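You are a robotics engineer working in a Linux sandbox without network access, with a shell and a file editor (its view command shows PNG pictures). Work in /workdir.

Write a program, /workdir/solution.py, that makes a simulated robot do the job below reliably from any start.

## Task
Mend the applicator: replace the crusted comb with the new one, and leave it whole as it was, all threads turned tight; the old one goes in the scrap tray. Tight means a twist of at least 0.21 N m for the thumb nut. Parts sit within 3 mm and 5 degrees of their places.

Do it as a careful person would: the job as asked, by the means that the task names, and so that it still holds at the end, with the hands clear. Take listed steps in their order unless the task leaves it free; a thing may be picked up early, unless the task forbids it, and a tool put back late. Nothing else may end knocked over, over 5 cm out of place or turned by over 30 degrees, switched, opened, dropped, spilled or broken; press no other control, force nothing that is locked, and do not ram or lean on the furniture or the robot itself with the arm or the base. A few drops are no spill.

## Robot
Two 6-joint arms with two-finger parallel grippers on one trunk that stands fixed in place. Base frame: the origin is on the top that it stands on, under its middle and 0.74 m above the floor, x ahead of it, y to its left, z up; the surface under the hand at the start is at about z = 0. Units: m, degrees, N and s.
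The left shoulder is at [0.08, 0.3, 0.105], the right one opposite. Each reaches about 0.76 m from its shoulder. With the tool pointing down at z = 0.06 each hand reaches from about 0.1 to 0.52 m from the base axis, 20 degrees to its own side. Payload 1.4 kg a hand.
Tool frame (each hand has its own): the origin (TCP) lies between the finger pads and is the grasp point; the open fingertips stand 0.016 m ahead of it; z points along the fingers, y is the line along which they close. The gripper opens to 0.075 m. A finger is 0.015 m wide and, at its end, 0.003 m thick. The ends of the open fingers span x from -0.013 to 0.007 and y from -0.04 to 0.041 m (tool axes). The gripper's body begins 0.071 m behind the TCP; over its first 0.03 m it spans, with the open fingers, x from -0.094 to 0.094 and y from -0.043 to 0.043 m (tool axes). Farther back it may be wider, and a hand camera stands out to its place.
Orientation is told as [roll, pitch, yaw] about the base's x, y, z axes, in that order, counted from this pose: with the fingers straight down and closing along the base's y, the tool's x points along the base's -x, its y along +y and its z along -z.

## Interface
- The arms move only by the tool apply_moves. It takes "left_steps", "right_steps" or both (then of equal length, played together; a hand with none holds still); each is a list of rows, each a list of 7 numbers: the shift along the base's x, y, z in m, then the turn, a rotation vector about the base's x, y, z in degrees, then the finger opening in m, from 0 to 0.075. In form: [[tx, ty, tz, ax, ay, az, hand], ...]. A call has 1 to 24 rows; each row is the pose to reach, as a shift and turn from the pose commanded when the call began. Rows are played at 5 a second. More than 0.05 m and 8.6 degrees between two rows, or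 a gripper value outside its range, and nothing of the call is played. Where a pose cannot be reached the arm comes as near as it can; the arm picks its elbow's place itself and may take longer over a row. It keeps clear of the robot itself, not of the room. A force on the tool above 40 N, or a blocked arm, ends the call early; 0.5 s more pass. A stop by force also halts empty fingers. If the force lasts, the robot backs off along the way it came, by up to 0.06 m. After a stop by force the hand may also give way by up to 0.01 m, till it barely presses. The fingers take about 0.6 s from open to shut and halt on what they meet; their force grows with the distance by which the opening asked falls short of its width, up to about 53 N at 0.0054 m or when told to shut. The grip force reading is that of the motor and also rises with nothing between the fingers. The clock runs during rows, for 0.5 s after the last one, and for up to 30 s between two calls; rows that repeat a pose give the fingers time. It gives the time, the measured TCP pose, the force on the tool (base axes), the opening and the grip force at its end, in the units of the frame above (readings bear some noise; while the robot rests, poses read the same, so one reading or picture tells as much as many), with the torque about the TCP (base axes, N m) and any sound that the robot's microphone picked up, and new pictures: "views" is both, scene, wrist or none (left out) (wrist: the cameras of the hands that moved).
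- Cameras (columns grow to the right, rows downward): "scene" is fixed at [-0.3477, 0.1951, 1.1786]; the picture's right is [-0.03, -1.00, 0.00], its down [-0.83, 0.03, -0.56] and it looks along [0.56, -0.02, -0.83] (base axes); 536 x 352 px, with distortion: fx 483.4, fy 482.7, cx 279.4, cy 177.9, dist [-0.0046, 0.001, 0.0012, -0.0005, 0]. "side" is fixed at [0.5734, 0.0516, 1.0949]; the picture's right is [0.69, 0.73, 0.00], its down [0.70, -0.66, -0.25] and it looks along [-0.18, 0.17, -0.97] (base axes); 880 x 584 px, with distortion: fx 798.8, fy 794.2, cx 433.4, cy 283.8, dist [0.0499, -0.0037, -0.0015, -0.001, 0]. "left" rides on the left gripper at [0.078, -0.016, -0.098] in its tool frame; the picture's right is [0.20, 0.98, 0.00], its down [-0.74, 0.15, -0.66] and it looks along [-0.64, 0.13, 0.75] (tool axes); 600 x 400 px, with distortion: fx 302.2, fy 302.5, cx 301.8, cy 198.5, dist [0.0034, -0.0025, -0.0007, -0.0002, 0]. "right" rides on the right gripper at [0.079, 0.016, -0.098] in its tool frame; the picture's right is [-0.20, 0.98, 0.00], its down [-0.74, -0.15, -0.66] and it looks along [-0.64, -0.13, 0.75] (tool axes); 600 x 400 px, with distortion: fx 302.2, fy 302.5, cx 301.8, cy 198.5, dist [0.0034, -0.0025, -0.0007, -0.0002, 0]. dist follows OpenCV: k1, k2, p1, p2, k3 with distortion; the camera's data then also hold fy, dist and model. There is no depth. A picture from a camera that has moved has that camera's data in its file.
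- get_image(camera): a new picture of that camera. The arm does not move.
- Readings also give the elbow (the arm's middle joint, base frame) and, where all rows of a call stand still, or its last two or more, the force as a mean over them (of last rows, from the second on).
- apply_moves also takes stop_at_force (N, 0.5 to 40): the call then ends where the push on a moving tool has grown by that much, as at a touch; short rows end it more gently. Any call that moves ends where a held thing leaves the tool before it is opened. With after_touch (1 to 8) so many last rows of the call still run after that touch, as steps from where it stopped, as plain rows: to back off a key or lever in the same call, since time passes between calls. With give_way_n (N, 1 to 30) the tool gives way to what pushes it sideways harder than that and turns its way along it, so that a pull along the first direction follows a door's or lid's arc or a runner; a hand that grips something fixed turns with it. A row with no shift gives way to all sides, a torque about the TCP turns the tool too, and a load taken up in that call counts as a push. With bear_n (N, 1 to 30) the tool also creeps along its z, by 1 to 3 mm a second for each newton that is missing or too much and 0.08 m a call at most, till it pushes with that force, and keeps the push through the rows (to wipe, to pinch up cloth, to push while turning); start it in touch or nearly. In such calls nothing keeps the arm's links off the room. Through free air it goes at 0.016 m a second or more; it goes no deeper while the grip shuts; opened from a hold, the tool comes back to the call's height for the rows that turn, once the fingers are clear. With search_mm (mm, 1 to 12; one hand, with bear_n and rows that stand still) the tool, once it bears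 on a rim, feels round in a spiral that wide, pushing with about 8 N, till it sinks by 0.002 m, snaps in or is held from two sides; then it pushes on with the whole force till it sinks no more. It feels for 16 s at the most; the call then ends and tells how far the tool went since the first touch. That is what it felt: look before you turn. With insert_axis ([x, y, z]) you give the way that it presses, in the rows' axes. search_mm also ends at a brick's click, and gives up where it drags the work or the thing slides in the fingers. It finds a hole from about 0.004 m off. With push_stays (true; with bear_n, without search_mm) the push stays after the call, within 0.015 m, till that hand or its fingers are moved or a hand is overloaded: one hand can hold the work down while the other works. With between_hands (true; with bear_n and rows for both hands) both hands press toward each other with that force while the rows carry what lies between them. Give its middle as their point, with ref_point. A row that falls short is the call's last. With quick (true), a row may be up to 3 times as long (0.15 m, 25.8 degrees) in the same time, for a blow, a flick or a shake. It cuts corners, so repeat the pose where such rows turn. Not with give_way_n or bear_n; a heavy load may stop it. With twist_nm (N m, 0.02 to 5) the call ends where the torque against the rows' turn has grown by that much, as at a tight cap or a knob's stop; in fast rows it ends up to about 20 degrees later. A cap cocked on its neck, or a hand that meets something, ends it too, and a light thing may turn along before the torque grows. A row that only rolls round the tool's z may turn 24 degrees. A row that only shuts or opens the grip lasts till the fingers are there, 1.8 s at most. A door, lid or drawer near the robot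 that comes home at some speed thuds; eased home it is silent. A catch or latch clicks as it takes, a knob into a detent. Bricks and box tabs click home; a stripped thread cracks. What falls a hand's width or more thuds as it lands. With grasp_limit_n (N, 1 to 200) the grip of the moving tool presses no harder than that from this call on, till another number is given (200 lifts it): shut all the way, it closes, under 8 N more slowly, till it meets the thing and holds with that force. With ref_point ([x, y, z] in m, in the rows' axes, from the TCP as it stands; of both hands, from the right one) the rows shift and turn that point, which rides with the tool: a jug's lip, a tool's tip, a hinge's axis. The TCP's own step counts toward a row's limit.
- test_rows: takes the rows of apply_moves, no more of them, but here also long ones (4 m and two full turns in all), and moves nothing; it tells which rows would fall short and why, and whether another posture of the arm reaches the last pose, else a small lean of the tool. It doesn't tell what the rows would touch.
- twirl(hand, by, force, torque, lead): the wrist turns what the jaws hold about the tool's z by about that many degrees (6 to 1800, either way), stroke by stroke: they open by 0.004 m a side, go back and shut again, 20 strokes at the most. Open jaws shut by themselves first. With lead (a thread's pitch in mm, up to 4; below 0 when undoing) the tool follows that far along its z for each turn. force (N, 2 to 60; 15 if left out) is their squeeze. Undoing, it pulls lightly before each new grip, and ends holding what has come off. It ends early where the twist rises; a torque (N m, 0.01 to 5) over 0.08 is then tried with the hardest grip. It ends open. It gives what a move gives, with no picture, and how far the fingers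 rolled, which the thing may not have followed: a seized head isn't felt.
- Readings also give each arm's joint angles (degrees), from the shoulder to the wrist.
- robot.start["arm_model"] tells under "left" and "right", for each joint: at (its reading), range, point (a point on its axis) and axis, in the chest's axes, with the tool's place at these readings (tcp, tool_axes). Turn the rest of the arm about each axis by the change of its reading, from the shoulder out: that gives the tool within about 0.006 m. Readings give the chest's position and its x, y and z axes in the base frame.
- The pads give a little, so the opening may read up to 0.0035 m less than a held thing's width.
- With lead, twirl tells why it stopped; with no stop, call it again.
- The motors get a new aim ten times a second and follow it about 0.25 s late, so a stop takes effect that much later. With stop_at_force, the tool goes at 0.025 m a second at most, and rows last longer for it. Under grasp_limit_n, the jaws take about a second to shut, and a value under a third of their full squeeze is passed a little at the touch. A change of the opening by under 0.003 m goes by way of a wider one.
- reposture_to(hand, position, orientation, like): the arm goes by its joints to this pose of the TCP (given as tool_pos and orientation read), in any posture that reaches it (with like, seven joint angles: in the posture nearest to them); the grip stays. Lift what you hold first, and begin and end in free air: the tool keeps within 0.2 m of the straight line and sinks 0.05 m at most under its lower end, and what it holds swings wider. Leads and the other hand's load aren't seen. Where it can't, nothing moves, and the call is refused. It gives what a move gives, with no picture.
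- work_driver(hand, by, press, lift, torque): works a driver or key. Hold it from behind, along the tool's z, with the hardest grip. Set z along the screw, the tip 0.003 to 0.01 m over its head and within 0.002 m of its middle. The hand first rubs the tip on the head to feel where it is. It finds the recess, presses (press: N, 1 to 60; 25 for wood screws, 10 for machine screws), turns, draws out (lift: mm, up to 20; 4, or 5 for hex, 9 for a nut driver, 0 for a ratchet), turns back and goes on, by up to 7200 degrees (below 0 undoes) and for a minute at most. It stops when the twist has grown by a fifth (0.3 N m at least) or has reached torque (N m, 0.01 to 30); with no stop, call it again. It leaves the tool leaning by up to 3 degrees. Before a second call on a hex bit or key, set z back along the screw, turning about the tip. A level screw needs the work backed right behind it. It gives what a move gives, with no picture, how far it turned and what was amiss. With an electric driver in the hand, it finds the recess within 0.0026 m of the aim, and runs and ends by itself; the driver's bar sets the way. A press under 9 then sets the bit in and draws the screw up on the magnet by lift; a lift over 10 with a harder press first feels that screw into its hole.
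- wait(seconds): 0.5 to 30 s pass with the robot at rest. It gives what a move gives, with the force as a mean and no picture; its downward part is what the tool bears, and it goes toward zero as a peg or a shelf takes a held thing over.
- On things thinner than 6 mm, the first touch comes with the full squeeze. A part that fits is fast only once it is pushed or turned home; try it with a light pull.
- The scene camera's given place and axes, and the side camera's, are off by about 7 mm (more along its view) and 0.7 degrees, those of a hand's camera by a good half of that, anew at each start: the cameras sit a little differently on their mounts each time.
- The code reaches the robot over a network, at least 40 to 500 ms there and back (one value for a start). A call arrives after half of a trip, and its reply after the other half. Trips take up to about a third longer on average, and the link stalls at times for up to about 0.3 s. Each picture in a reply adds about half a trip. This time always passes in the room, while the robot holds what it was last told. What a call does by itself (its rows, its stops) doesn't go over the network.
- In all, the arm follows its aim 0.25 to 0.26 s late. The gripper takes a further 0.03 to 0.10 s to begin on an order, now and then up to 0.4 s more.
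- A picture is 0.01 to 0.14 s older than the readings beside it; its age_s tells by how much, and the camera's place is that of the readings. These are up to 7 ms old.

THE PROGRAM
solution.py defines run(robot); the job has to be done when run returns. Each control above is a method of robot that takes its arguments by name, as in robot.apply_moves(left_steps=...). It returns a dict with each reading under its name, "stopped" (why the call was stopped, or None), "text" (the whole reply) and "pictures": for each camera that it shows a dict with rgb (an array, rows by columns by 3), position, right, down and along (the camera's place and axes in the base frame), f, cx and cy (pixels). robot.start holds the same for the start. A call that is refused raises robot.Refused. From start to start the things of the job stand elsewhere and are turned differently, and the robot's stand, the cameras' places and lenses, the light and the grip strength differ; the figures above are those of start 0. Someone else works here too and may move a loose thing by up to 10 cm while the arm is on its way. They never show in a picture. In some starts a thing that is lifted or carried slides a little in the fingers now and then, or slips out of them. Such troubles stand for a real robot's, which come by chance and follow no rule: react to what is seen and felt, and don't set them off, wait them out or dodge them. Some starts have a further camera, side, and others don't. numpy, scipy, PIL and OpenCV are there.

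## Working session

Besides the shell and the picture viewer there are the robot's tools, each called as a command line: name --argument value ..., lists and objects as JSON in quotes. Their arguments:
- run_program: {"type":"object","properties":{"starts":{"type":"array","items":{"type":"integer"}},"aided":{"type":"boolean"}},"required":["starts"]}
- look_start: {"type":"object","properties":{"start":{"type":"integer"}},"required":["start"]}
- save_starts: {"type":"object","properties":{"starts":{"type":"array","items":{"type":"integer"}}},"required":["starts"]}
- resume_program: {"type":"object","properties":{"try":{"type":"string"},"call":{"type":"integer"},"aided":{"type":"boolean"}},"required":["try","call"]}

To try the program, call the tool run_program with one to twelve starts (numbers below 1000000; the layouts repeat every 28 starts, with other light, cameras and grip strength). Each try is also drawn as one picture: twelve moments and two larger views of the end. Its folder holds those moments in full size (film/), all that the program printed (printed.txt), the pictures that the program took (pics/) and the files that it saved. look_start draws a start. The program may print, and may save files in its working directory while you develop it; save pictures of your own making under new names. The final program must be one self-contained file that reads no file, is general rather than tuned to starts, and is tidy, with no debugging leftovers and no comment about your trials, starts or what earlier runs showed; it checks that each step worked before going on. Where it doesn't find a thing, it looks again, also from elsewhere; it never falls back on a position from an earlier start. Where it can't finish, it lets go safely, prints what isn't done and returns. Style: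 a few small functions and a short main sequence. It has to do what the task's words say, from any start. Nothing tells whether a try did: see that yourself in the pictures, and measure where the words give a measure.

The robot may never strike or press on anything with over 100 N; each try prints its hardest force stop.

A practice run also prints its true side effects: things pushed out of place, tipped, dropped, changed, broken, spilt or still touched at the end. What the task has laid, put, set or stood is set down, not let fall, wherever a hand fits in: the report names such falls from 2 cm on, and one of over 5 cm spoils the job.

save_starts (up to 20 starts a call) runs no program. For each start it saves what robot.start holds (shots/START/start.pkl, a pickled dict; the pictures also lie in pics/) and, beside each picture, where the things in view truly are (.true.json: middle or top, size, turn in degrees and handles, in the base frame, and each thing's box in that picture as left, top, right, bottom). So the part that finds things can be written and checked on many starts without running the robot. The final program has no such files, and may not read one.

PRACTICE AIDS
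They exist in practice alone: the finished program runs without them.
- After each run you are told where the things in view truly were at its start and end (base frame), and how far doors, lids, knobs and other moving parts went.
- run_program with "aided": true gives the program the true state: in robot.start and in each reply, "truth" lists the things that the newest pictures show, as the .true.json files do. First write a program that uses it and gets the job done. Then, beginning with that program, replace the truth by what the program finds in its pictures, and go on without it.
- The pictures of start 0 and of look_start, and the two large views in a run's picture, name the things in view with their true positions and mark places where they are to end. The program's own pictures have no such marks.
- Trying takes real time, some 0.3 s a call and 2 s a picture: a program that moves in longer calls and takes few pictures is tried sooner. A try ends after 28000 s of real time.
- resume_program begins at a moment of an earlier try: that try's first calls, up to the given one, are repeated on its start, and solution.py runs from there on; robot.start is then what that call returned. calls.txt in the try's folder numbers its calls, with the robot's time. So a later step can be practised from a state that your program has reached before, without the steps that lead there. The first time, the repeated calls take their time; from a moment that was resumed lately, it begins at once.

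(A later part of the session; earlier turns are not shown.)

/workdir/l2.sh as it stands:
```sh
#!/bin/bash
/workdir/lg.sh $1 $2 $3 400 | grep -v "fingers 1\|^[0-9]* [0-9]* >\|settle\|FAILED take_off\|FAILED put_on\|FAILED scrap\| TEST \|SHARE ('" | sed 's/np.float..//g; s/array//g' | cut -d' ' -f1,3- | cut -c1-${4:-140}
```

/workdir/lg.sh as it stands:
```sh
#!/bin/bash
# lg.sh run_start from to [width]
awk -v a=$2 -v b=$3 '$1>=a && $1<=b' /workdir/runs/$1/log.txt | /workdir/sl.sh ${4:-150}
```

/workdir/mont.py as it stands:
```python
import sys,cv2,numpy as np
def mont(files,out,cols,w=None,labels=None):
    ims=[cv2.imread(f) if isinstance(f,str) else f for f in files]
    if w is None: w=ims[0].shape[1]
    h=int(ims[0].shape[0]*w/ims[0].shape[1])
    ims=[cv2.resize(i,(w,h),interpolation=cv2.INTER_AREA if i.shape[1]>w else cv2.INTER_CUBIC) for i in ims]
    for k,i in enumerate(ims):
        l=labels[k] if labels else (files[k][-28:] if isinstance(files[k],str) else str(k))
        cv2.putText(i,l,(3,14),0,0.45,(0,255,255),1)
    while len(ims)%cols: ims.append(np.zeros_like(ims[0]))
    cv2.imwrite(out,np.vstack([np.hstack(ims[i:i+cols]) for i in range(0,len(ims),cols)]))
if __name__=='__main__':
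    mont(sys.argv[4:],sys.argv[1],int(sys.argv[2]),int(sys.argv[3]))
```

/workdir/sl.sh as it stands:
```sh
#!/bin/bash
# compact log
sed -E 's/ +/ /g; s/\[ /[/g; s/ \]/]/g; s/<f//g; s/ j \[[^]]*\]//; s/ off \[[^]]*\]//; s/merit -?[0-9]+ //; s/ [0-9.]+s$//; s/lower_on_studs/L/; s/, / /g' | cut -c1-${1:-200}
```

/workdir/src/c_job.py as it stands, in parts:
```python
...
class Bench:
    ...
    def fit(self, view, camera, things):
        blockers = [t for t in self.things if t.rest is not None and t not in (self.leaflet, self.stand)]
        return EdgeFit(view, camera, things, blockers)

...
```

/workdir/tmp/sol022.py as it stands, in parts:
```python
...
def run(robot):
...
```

View /workdir/tmp/m.png

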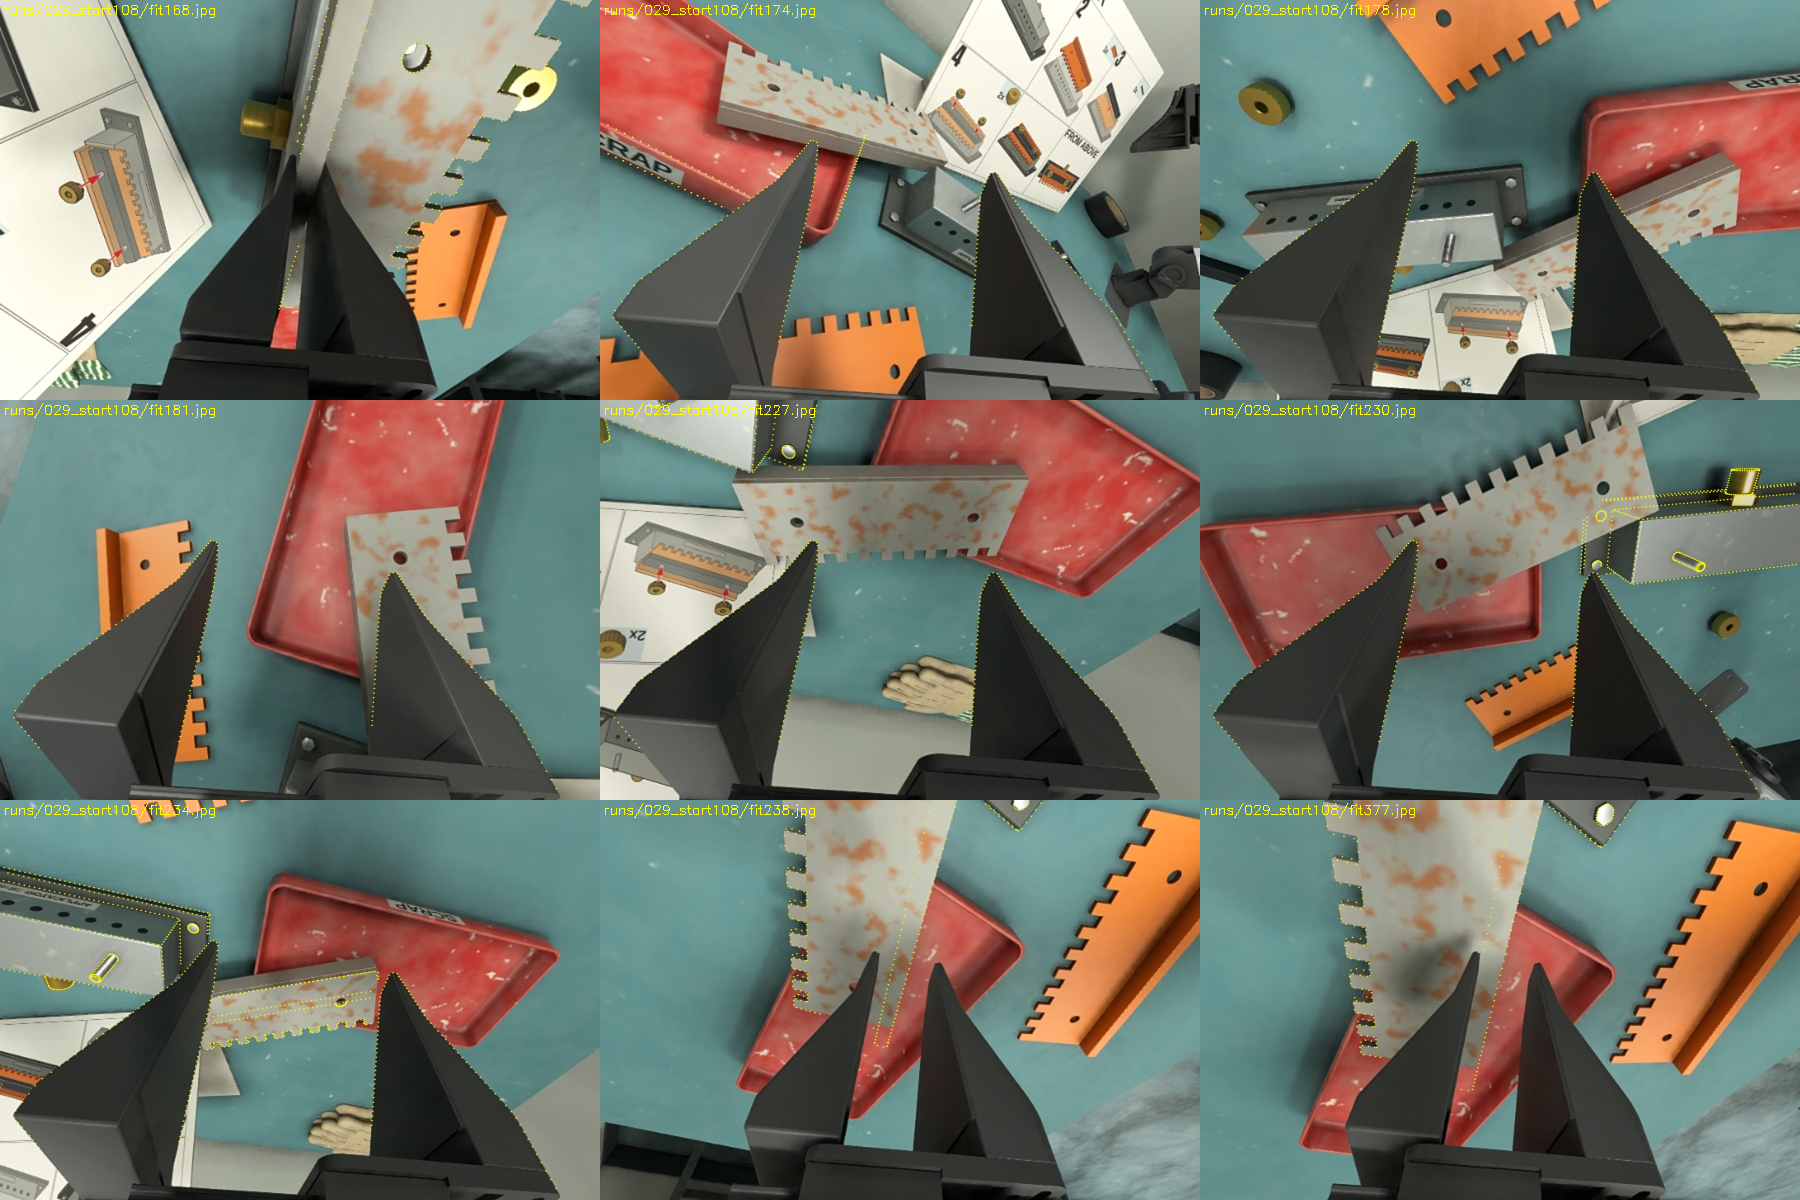

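```bash
cd /workdir && python mont.py tmp/m.png 3 600 runs/029_start112/fit{203,207,218}.jpg runs/029_start118/fit{441,614,617}.jpg runs/029_start114/fit{152,168,193}.jpg runs/029_start120/fit{109,113}.jpg runs/029_start117/fit1004.jpg 2>&1 | tail -1; grep -E "INJECTED|=== STEP|FIND_AGAIN|left the tool|!! FAILED" runs/029_start117/log.txt | grep -v "FAILED take_off\|FAILED put_on\|FAILED scrap\| travel<\|FAILED unscrew" | sed 's/np.float..//g; s/array//g; s/  */ /g' | cut -c1-110 | sed -n 25,36p
```

```text
AttributeError: 'NoneType' object has no attribute 'shape'
396 929 === STEP 6
410 947 INJECTED DROP clamp bar 7 15
411 951 !! FAILED lower_on_studs dropped
507 1117 FIND_AGAIN ('clamp bar', ([ 584. , -447. , 13.5]), 'tilt', (9.0), 2, [])
511 1126 !! FAILED reach_for the clamp bar is not where it was
669 1402 FIND_AGAIN ('clamp bar', ([347. , 81.6, 47.6]), 'tilt', (24.0), 2, [])
676 1414 !! FAILED reach_for the clamp bar is not where it was
854 1752 FIND_AGAIN ('clamp bar', ([332. , 157.6, 71.4]), 'tilt', (7.0), 2, [])
860 1762 !! FAILED reach_for the clamp bar is not where it was
1045 2090 !! FAILED find the clamp bar was not found
1045 2090 !! FAILED find_again the clamp bar was not found
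1233 2446 !! FAILED find the clamp bar was not found
```

View /workdir/tmp/m.png

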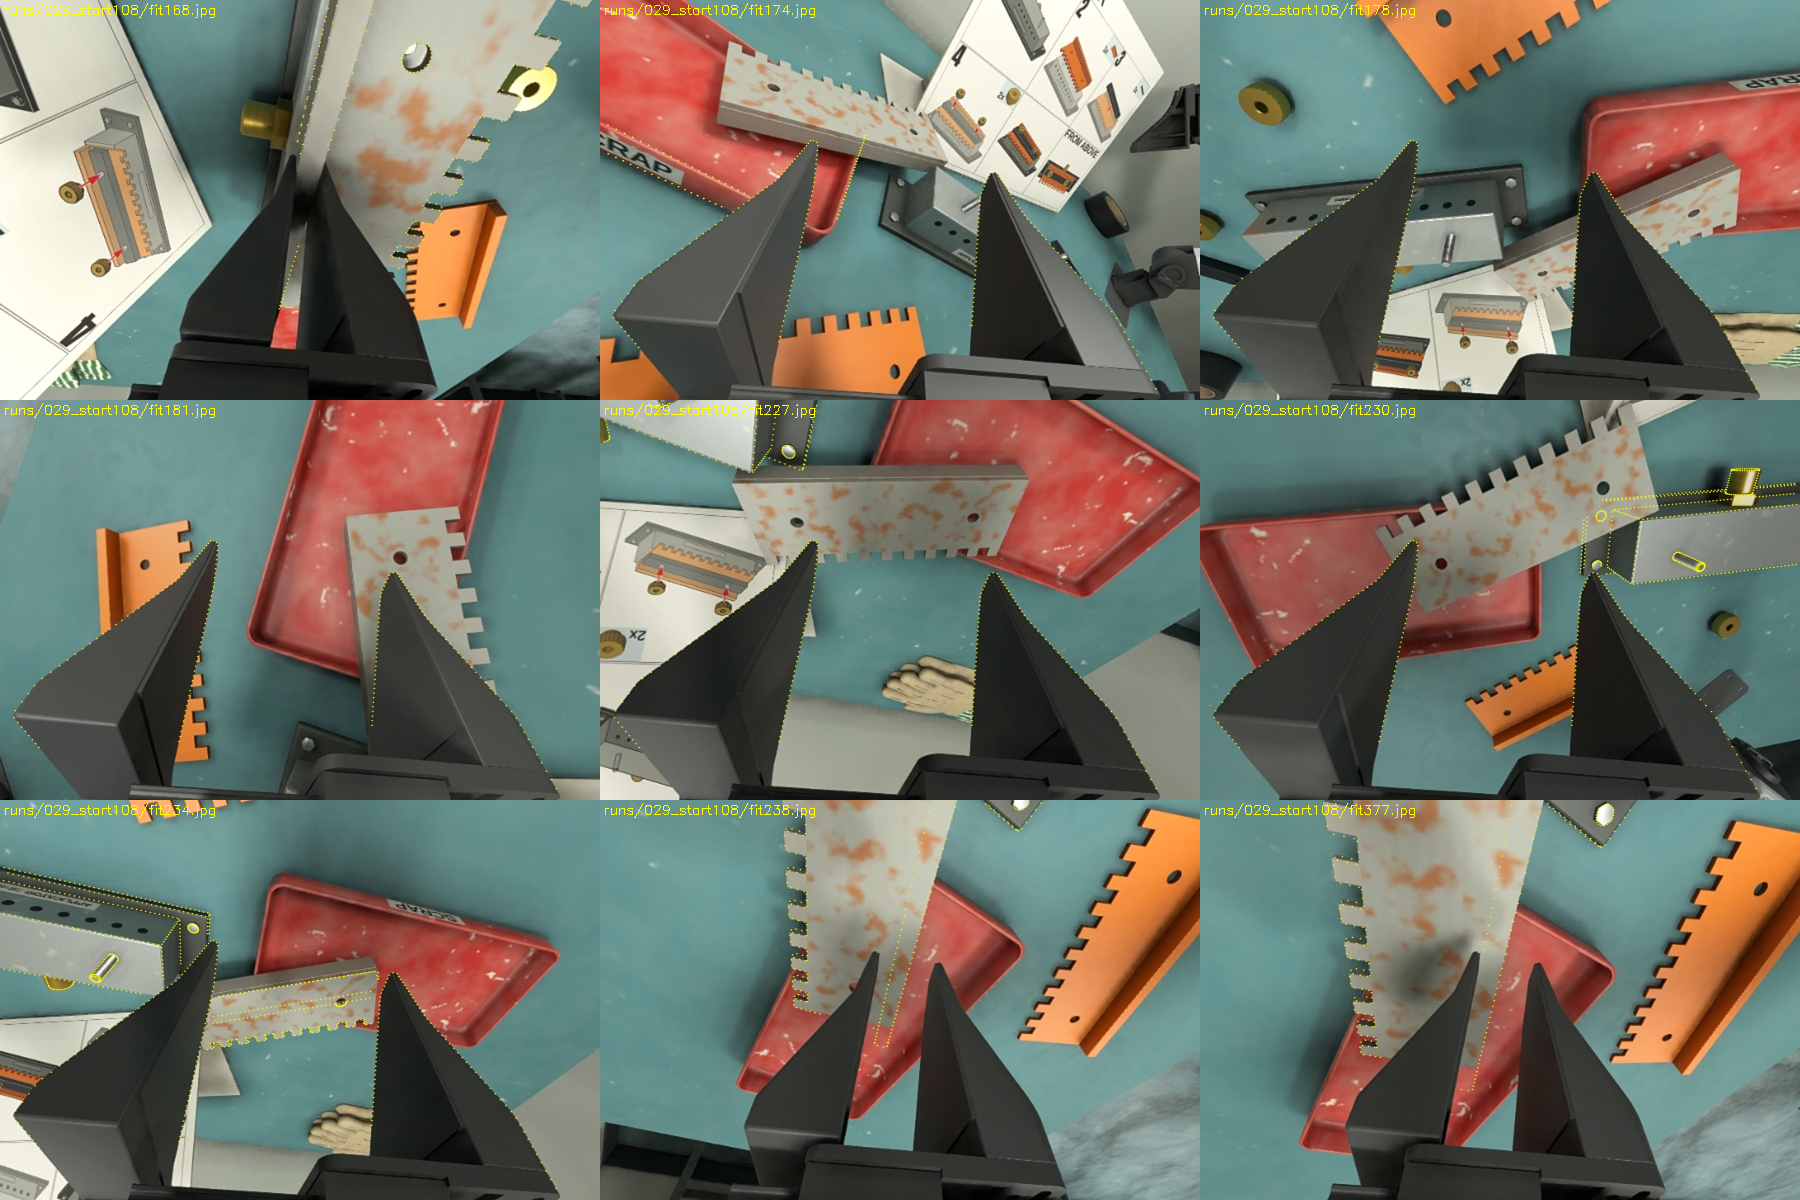

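```bash
cd /workdir && cat > m.py <<'E'
import sys,glob,re,subprocess,os
# m.py cols width run:call,call ...
fs=[]
for a in sys.argv[3:]:
    r,cs=a.split(':'); al={int(re.findall(r'fit(\d+)',f)[0]):f for f in glob.glob(f'runs/{r}/fit*.jpg')}
    fs+=[al[min(al,key=lambda k:abs(k-int(c)))] for c in cs.split(',')]
if os.path.exists('tmp/m.png'): os.remove('tmp/m.png')
subprocess.run(['python','mont.py','tmp/m.png',sys.argv[1],sys.argv[2],*fs])
E
python m.py 4 450 029_start112:203,207,218 029_start118:441,614,617 029_start114:152,168,193 029_start120:109,113 029_start117:854
```

```text
(no output)
```

View /workdir/tmp/m.png

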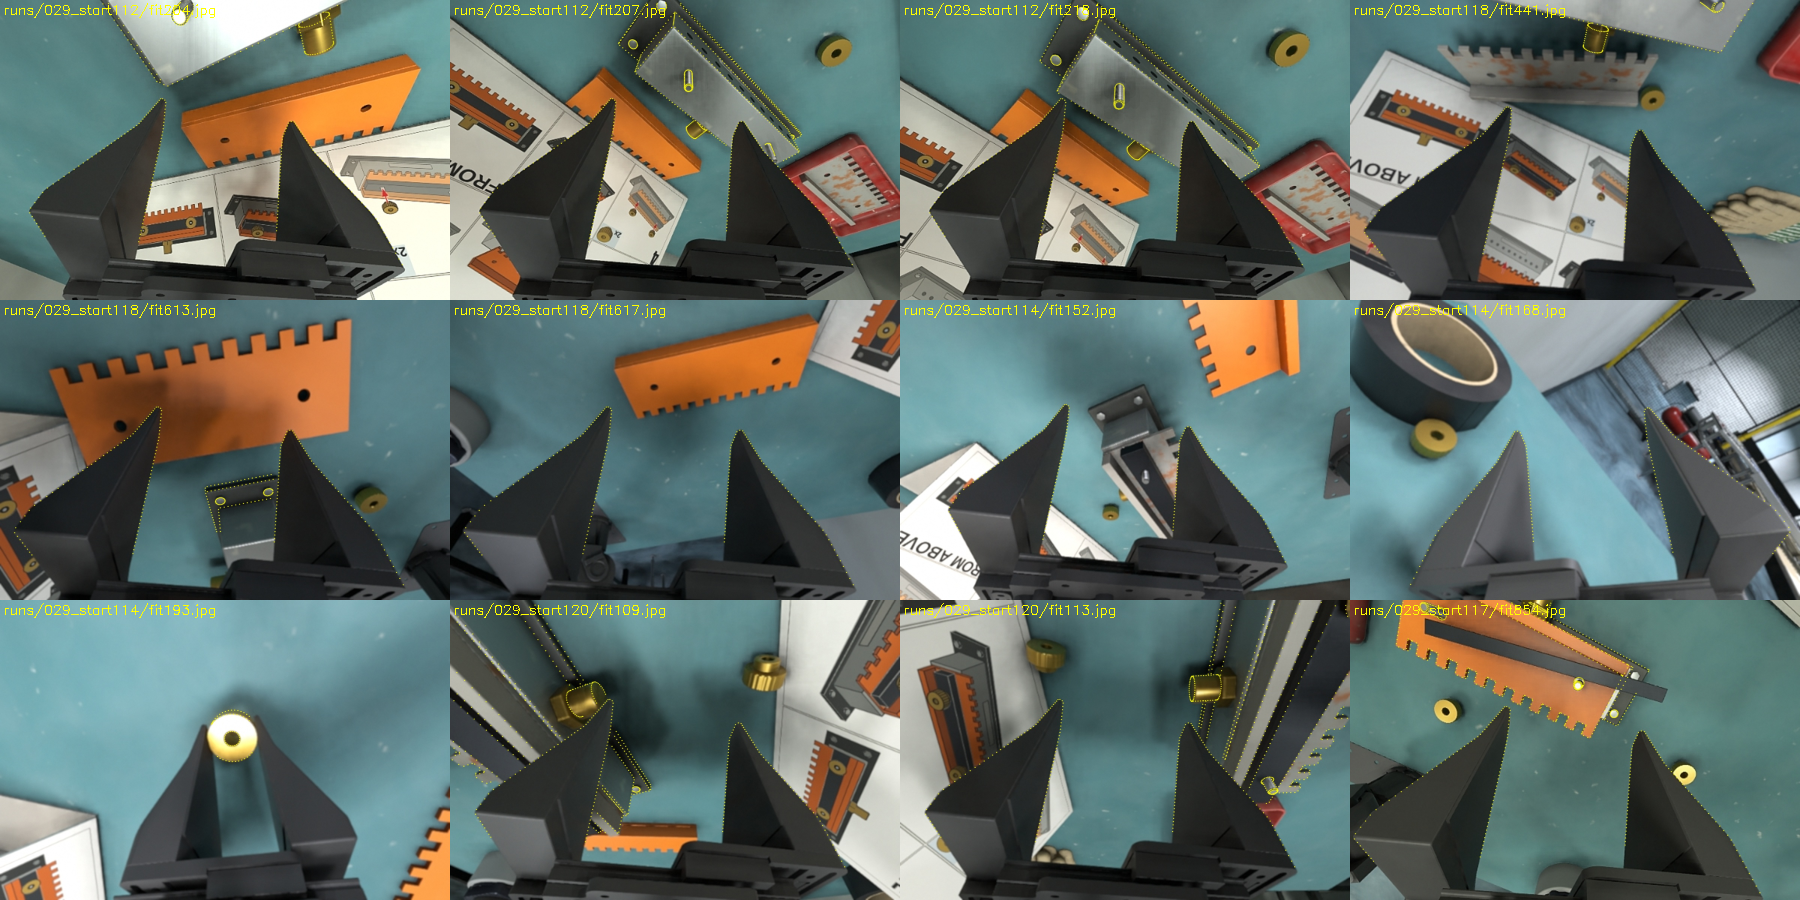

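```bash
cd /workdir && for f in runs/0[12]*/log.txt; do grep -H -E "left the tool|is not in the hand" $f | grep -v "FAILED.*left the tool\|FAILED take_off\|FAILED put_on\|FAILED scrap\|FAILED unscrew" | sed 's/runs.//; s/.log.txt//; s/err.*//; s/  */ /g' | cut -c1-100; done; ls -d runs/0[12]* | wc -l
```

```text
015_start11: 81 223 l travel<set_down<f 32 at [170.1 136.9 115.9] 
015_start7: 47 132 l travel<set_down<f 27 at [277.7 177.4 129. ] 
017_start7: 45 117 l travel<set_down<f 21 at [340.3 235.4 207.8] 
018_start14:420 868 l stroke<screw_down<f 13 at [391.9 126.3 96.1] 
018_start14:440 938 l stroke<screw_down<f 13 at [378.4 125.6 98.4] 
018_start14:460 1010 l stroke<screw_down<f 13 at [378.7 128.2 98.4] 
018_start14:493 1111 l stroke<screw_down<f 13 at [395.8 134.5 99.3] 
018_start14:518 1190 l stroke<screw_down<f 13 at [391.2 132.1 95.9] 
018_start14:576 1387 l stroke<screw_down<f 13 at [376.2 130.6 97.6] 
018_start14:597 1458 l stroke<screw_down<f 13 at [378.3 131.6 98.3] 
018_start14:<run_path>.Failed: stopped in row 13 (left hand): the held thing left the tool; the comm
018_start5:236 392 l travel<lower_on_studs<f 15 at [258.1 133.1 108.9] 
018_start6:258 480 l stroke<screw_down<f 13 at [327.4 122.4 97. ] 
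018_start6:293 599 l stroke<screw_down<f 13 at [323.2 117.2 95.5] 
018_start6:329 718 l stroke<screw_down<f 13 at [328.9 116.4 98. ] 
018_start6:353 787 l stroke<screw_down<f 13 at [328.7 116.3 98.4] 
018_start6:373 852 l stroke<screw_down<f 13 at [331.6 116.8 99.4] 
018_start6:408 970 l stroke<screw_down<f 13 at [325.3 116.8 94.1] 
018_start6:<run_path>.Failed: stopped in row 11 (left hand): the held thing left the tool; the comma
018_start7:364 726 l stroke<screw_down<f 13 at [330.6 252. 94. ] 
018_start7:392 816 l stroke<screw_down<f 13 at [329.8 250.8 94.4] 
018_start7:412 888 l stroke<screw_down<f 13 at [316. 266. 95.8] 
018_start7:432 952 l stroke<screw_down<f 13 at [324.1 259.9 95.8] 
018_start7:452 1024 l stroke<screw_down<f 13 at [309.8 255.5 95.8] 
021_start12:139 280 l travel<set_down<f 18 at [227.7 134.6 175.4] 
021_start3:152 427 l slide<set_down<f 7 at [275.8 255.9 20.7] 
024_start25:344 537 l stroke<screw_down<f 2 at [266.1 63.5 95.3] 
024_start31:319 546 l stroke<screw_down<f 2 at [237. -6.3 94.3] 
024_start31:346 624 l slide<rise<free_hand 6 at [257. 0.3 96.7] 
024_start31:347 625 l slide<rise<free_hand 5 at [259.7 -1.6 96.6] 
024_start32:274 436 !! FAILED take the clamp bar is not in the hand
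024_start32:275 436 l slide<rise<free_hand 6 at [358.9 449.7 63. ] 
025_start100:210 415 l travel<lower_on_studs<f 27 at [246.7 549.6 96.2] 
025_start102:279 437 l travel<lower_on_studs<f 23 at [291.2 -65. 132.5] 
025_start104:113 236 l travel<set_down<f 12 at [273.5 176.9 126.5] 
025_start106:109 243 l travel<set_down<f 15 at [180.5 168. 73.8] 
025_start109:235 414 l travel<lower_on_studs<f 10 at [170.2 18.5 64.1] 
029_start119:312 591 l slide<take<f 6 at [185.9 138.5 64.5] 
99
```

```bash
cd /workdir && ./lg.sh 029_start117 96 112 190 | grep -v "fingers 1\|fit applic\|SHARE" | cut -d' ' -f1,3-;  ./lg.sh 029_start117 222 229 190 | grep -v "fingers 1\|fit applic\|SHARE"| cut -d' ' -f1,3-; ./lg.sh 029_start119 103 110 260 | grep -v "fingers 1\|fit applic\|SHARE"| cut -d' ' -f1,3-; python m.py 4 450 029_start117:100,107,223,226,249 029_start119:106
```

```text
 215 l travel<reach_for 7 at [249.9 293.1 67.5] err [-1.6 2. 0.3 0.1 0.5 0.3] F [0.8 2.2 -0.8] Mz 0.0 w 38.6 0.1 
 215 fit first nut 1 n 146 share 0.88 change [0.4 0.7 -0.8 -0.6 0.4 -0.5] local [258.7 297.5 18.9 165.8 -68.5 0.2]
 218 l slide<settle<reach_for 2 at [251.6 289.6 42.5] err [-0.3 -1.1 2.5 -0.3 -0.1 0.1] F [0.9 1.0 2.9] Mz 0.0 w 38.6 0.1 
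 219 l slide<settle<reach_for 1 at [251.6 290. 40.4] err [-0.3 -0.7 0.4 -0.2 0.1 -0.3] F [2.1 -2.3 -0.3] Mz -0.02 w 38.6 0.2 
100 fit first nut 1 n 144 share 0.88 change [0.1 -0.1 -0.3 -0.4 0.7 -0.4] local [258.5 297.6 19.2 166.2 -68.7 1.4]
101 l slide<settle<reach_for 2 at [252.6 289.4 21.5] err [0.8 -1.3 3.4 0.1 0.2 -0.1] F [-0.6 -0.6 8.8] Mz 0.1 w 39.0 0.2 
102 l slide<settle<reach_for 1 at [253. 289.9 21.2] err [1.2 -0.8 3.1 0.2 0.4 -0.3] F [-3.2 -2.3 12.3] Mz 0.3 w 38.5 0.1 
103 l slide<settle<reach_for 1 at [253.1 289. 21.2] err [1.3 -1.7 3.1 0.2 0.4 -0.7] F [-2.0 -3.4 15.3] Mz 0.28 w 38.5 0.0 
104 l slide<settle<reach_for 1 at [253.4 288.8 20.9] err [1.6 -1.9 2.8 0.4 0.5 -0.7] F [-5.1 -3.0 20.3] Mz 0.33 w 38.5 0.1 
105 l slide<settle<reach_for 1 at [253.4 288.9 20.6] err [1.6 -1.8 2.5 0.4 0.6 -0.8] F [-2.7 -4.7 24.1] Mz 0.41 w 38.5 0.0 
106 l slide<settle<reach_for 1 at [252. 290.4 19.6] err [0.2 -0.3 1.5 0.6 0.7 -0.8] F [-2.7 -5.9 25.7] Mz 0.42 w 38.5 0.1 
107 fit first nut 1 n 139 share 0.85 change [-0.1 0. -0. 0.2 0.3 0.2] local [258.5 297.5 19.2 -166.1 68.6 -1.1]
108 l slide<settle<reach_for 1 at [253.1 288. 22.1] err [1.4 -2.7 3.9 0.8 0.6 -1.1] F [-3.8 -6.8 25.4] Mz 0.45 w 38.5 0.1 
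109 l slide<settle<reach_for 1 at [252.7 288.7 21.6] err [1. -1.9 3.4 0.8 0.5 -1.] F [-5.3 -8.6 31.0] Mz 0.49 w 38.5 0.0 
110 l slide<settle<reach_for 1 at [252.5 288.8 21.2] err [0.8 -1.8 3. 0.9 0.6 -1.] F [-6.6 -6.7 37.2] Mz 0.56 w 38.4 0.1 
111 l slide<settle<reach_for 1 at [252.3 288.7 24.8] err [0.6 -1.9 6.6 1.9 1.6 -2.] F [-0.3 0.4 3.7] Mz -0.17 w 38.5 0.0 stopped in row 1 (left hand): the force on the tool passed its li
111 !! FAILED reach_for stopped in row 1 (left hand): the force on the tool passed its limit at 43 N (the readings are from after the stop); the commanded pose is now the measured one
111 !! FAILED take_off stopped in row 1 (left hand): the force on the tool passed its limit at 43 N (the readings are from after the stop); the commanded pose is now the measured one
111 > free_hand
112 l gripree_hand 1 at [251.2 290.1 25.5] err [-1.1 1.4 0.7 0.2 0.1 0.2] F [-3.7 1.7 10.1] Mz -0.66 w 47.6 0.0 {'stops so far': '1 the hardest at 43 N'}
222 l travel<reach_for 13 at [246.7 0.1 65.4] err [-0.4 -1.9 -1. 0.4 -0.6 0.1] F [-2.7 4.2 -0.5] Mz 0.0 w 38.8 0.1 {'stops so far': '1 the hardest at 43 N'}
223 fit second nut 1 n 149 share 0.58 change [-1.9 -0.9 1.3 0.7 -0.6 -0.7] local [247. -4.2 23. -86.4 -157.3 2.8]
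224 l slide<settle<reach_for 2 at [246.4 -4.3 40.4] err [-0.3 -5.1 1.9 0.2 -0.5 -0.3] F [3.5 -1.5 1.1] Mz -0.01 w 38.8 0.2 {'stops so far': '1 the hardest at 43 N'}
225 l slide<settle<reach_for 1 at [245.7 -0.6 37.3] err [-1. -1.5 -1.2 0.3 0.1 -0.1] F [0.1 -1.5 0.8] Mz 0.04 w 38.8 0.1 {'stops so far': '1 the hardest at 43 N'}
226 l slide<settle<reach_for 1 at [247.2 0.8 37.1] err [0.6 -0.1 -1.4 0.3 0.1 0.] F [0.1 -1.3 -0.4] Mz 0.04 w 38.8 0.0 {'stops so far': '1 the hardest at 43 N'}
227 fit second nut 1 n 149 share 0.53 change [1.2 1.8 -0.3 -0.7 0.5 0.6] local [248.2 -2.4 20. 86.6 157.7 -2.]
228 l slide<settle<reach_for 2 at [248.9 3. 18.1] err [0.9 0.4 4.6 -0.6 0.3 0.3] F [0.0 -0.3 1.2] Mz 0.03 w 38.8 0.0 stopped in row 2 (left hand): the force on the tool passed its limit 
228 !! FAILED reach_for stopped in row 2 (left hand): the force on the tool passed its limit at 40 N (the readings are from after the stop); the commanded pose is now the measured one
228 !! FAILED take_off stopped in row 2 (left hand): the force on the tool passed its limit at 40 N (the readings are from after the stop); the commanded pose is now the measured one
228 > free_hand
229 l gripree_hand 1 at [249.1 3. 18.] err [0.2 0. -0.1 0. 0. 0.] F [-0.4 0.0 -0.2] Mz 0.02 w 47.6 0.0 {'stops so far': '2 the hardest at 43 N'}
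103 fit first nut 1 n 106 share 0.82 change [0. -0.2 0.5 -0.5 -0.1 -0.5] local [5.6 -0. 5.6 71.9 123.3 25.2]
103 > set_down
104 l travel<set_down 16 at [124.2 54.6 45.6] err [-5.3 0.3 -25.6 -0. -0.2 -0.6] F [-1.8 0.7 -1.8] Mz 0.08 w 28.6 58.4 
105 fit first nut 1 n 111 share 0.66 change [0.7 0.1 -0.8 0.7 0.2 0.6] local [6.3 0.1 4.9 71.8 123.9 26.2]
106 l slide<set_down 7 at [122.6 54.8 28.8] err [-6.2 1.3 5.7 -1. 2.1 0.9] F [4.7 8.7 28.7] Mz -0.04 w 28.6 59.0 
107 l grip<release<set_down 1 at [118.4 61.1 33.4] err [-10.4 7.7 10.1 0.2 3.4 1.3] F [0.7 -0.2 0.8] Mz 0.02 w 43.4 0.0 {'left hand out of reach approached as far as the arm can': "row 1 (row 1: the arm can't take that pose from this posture; short by 0.0 
107 !! FAILED set_down the arm fell short
107 !! FAILED take_off the arm fell short
107 > free_hand
108 l gripree_hand 1 at [118.1 60.8 33.3] err [-0.3 -0.3 -0.1 0.1 -0.1 -0.1] F [-0.1 0.1 1.2] Mz -0.03 w 52.6 0.1 
109 l slide<riseree_hand 7 at [121.4 54.8 23.7] err [3.5 -6.5 -59.5 -0.5 -0. 0.3] F [0.3 0.0 1.0] Mz 0.0 w 52.6 0.2 stopped in row 2 (left hand): the force on the tool passed its limit at 40 N (the readings are from after the stop); the commanded pose is n
109 !! FAILED free_hand stopped in row 2 (left hand): the force on the tool passed its limit at 40 N (the readings are from after the stop); the commanded pose is now the measured one
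109 > free_hand
110 l gripree_hand 1 at [121.7 54.5 23.9] err [0.3 -0.3 0.2 -0.1 -0.1 0.] F [0.3 0.1 -0.5] Mz -0.01 w 61.8 0.1 {'stops so far': '1 the hardest at 40 N'}
```

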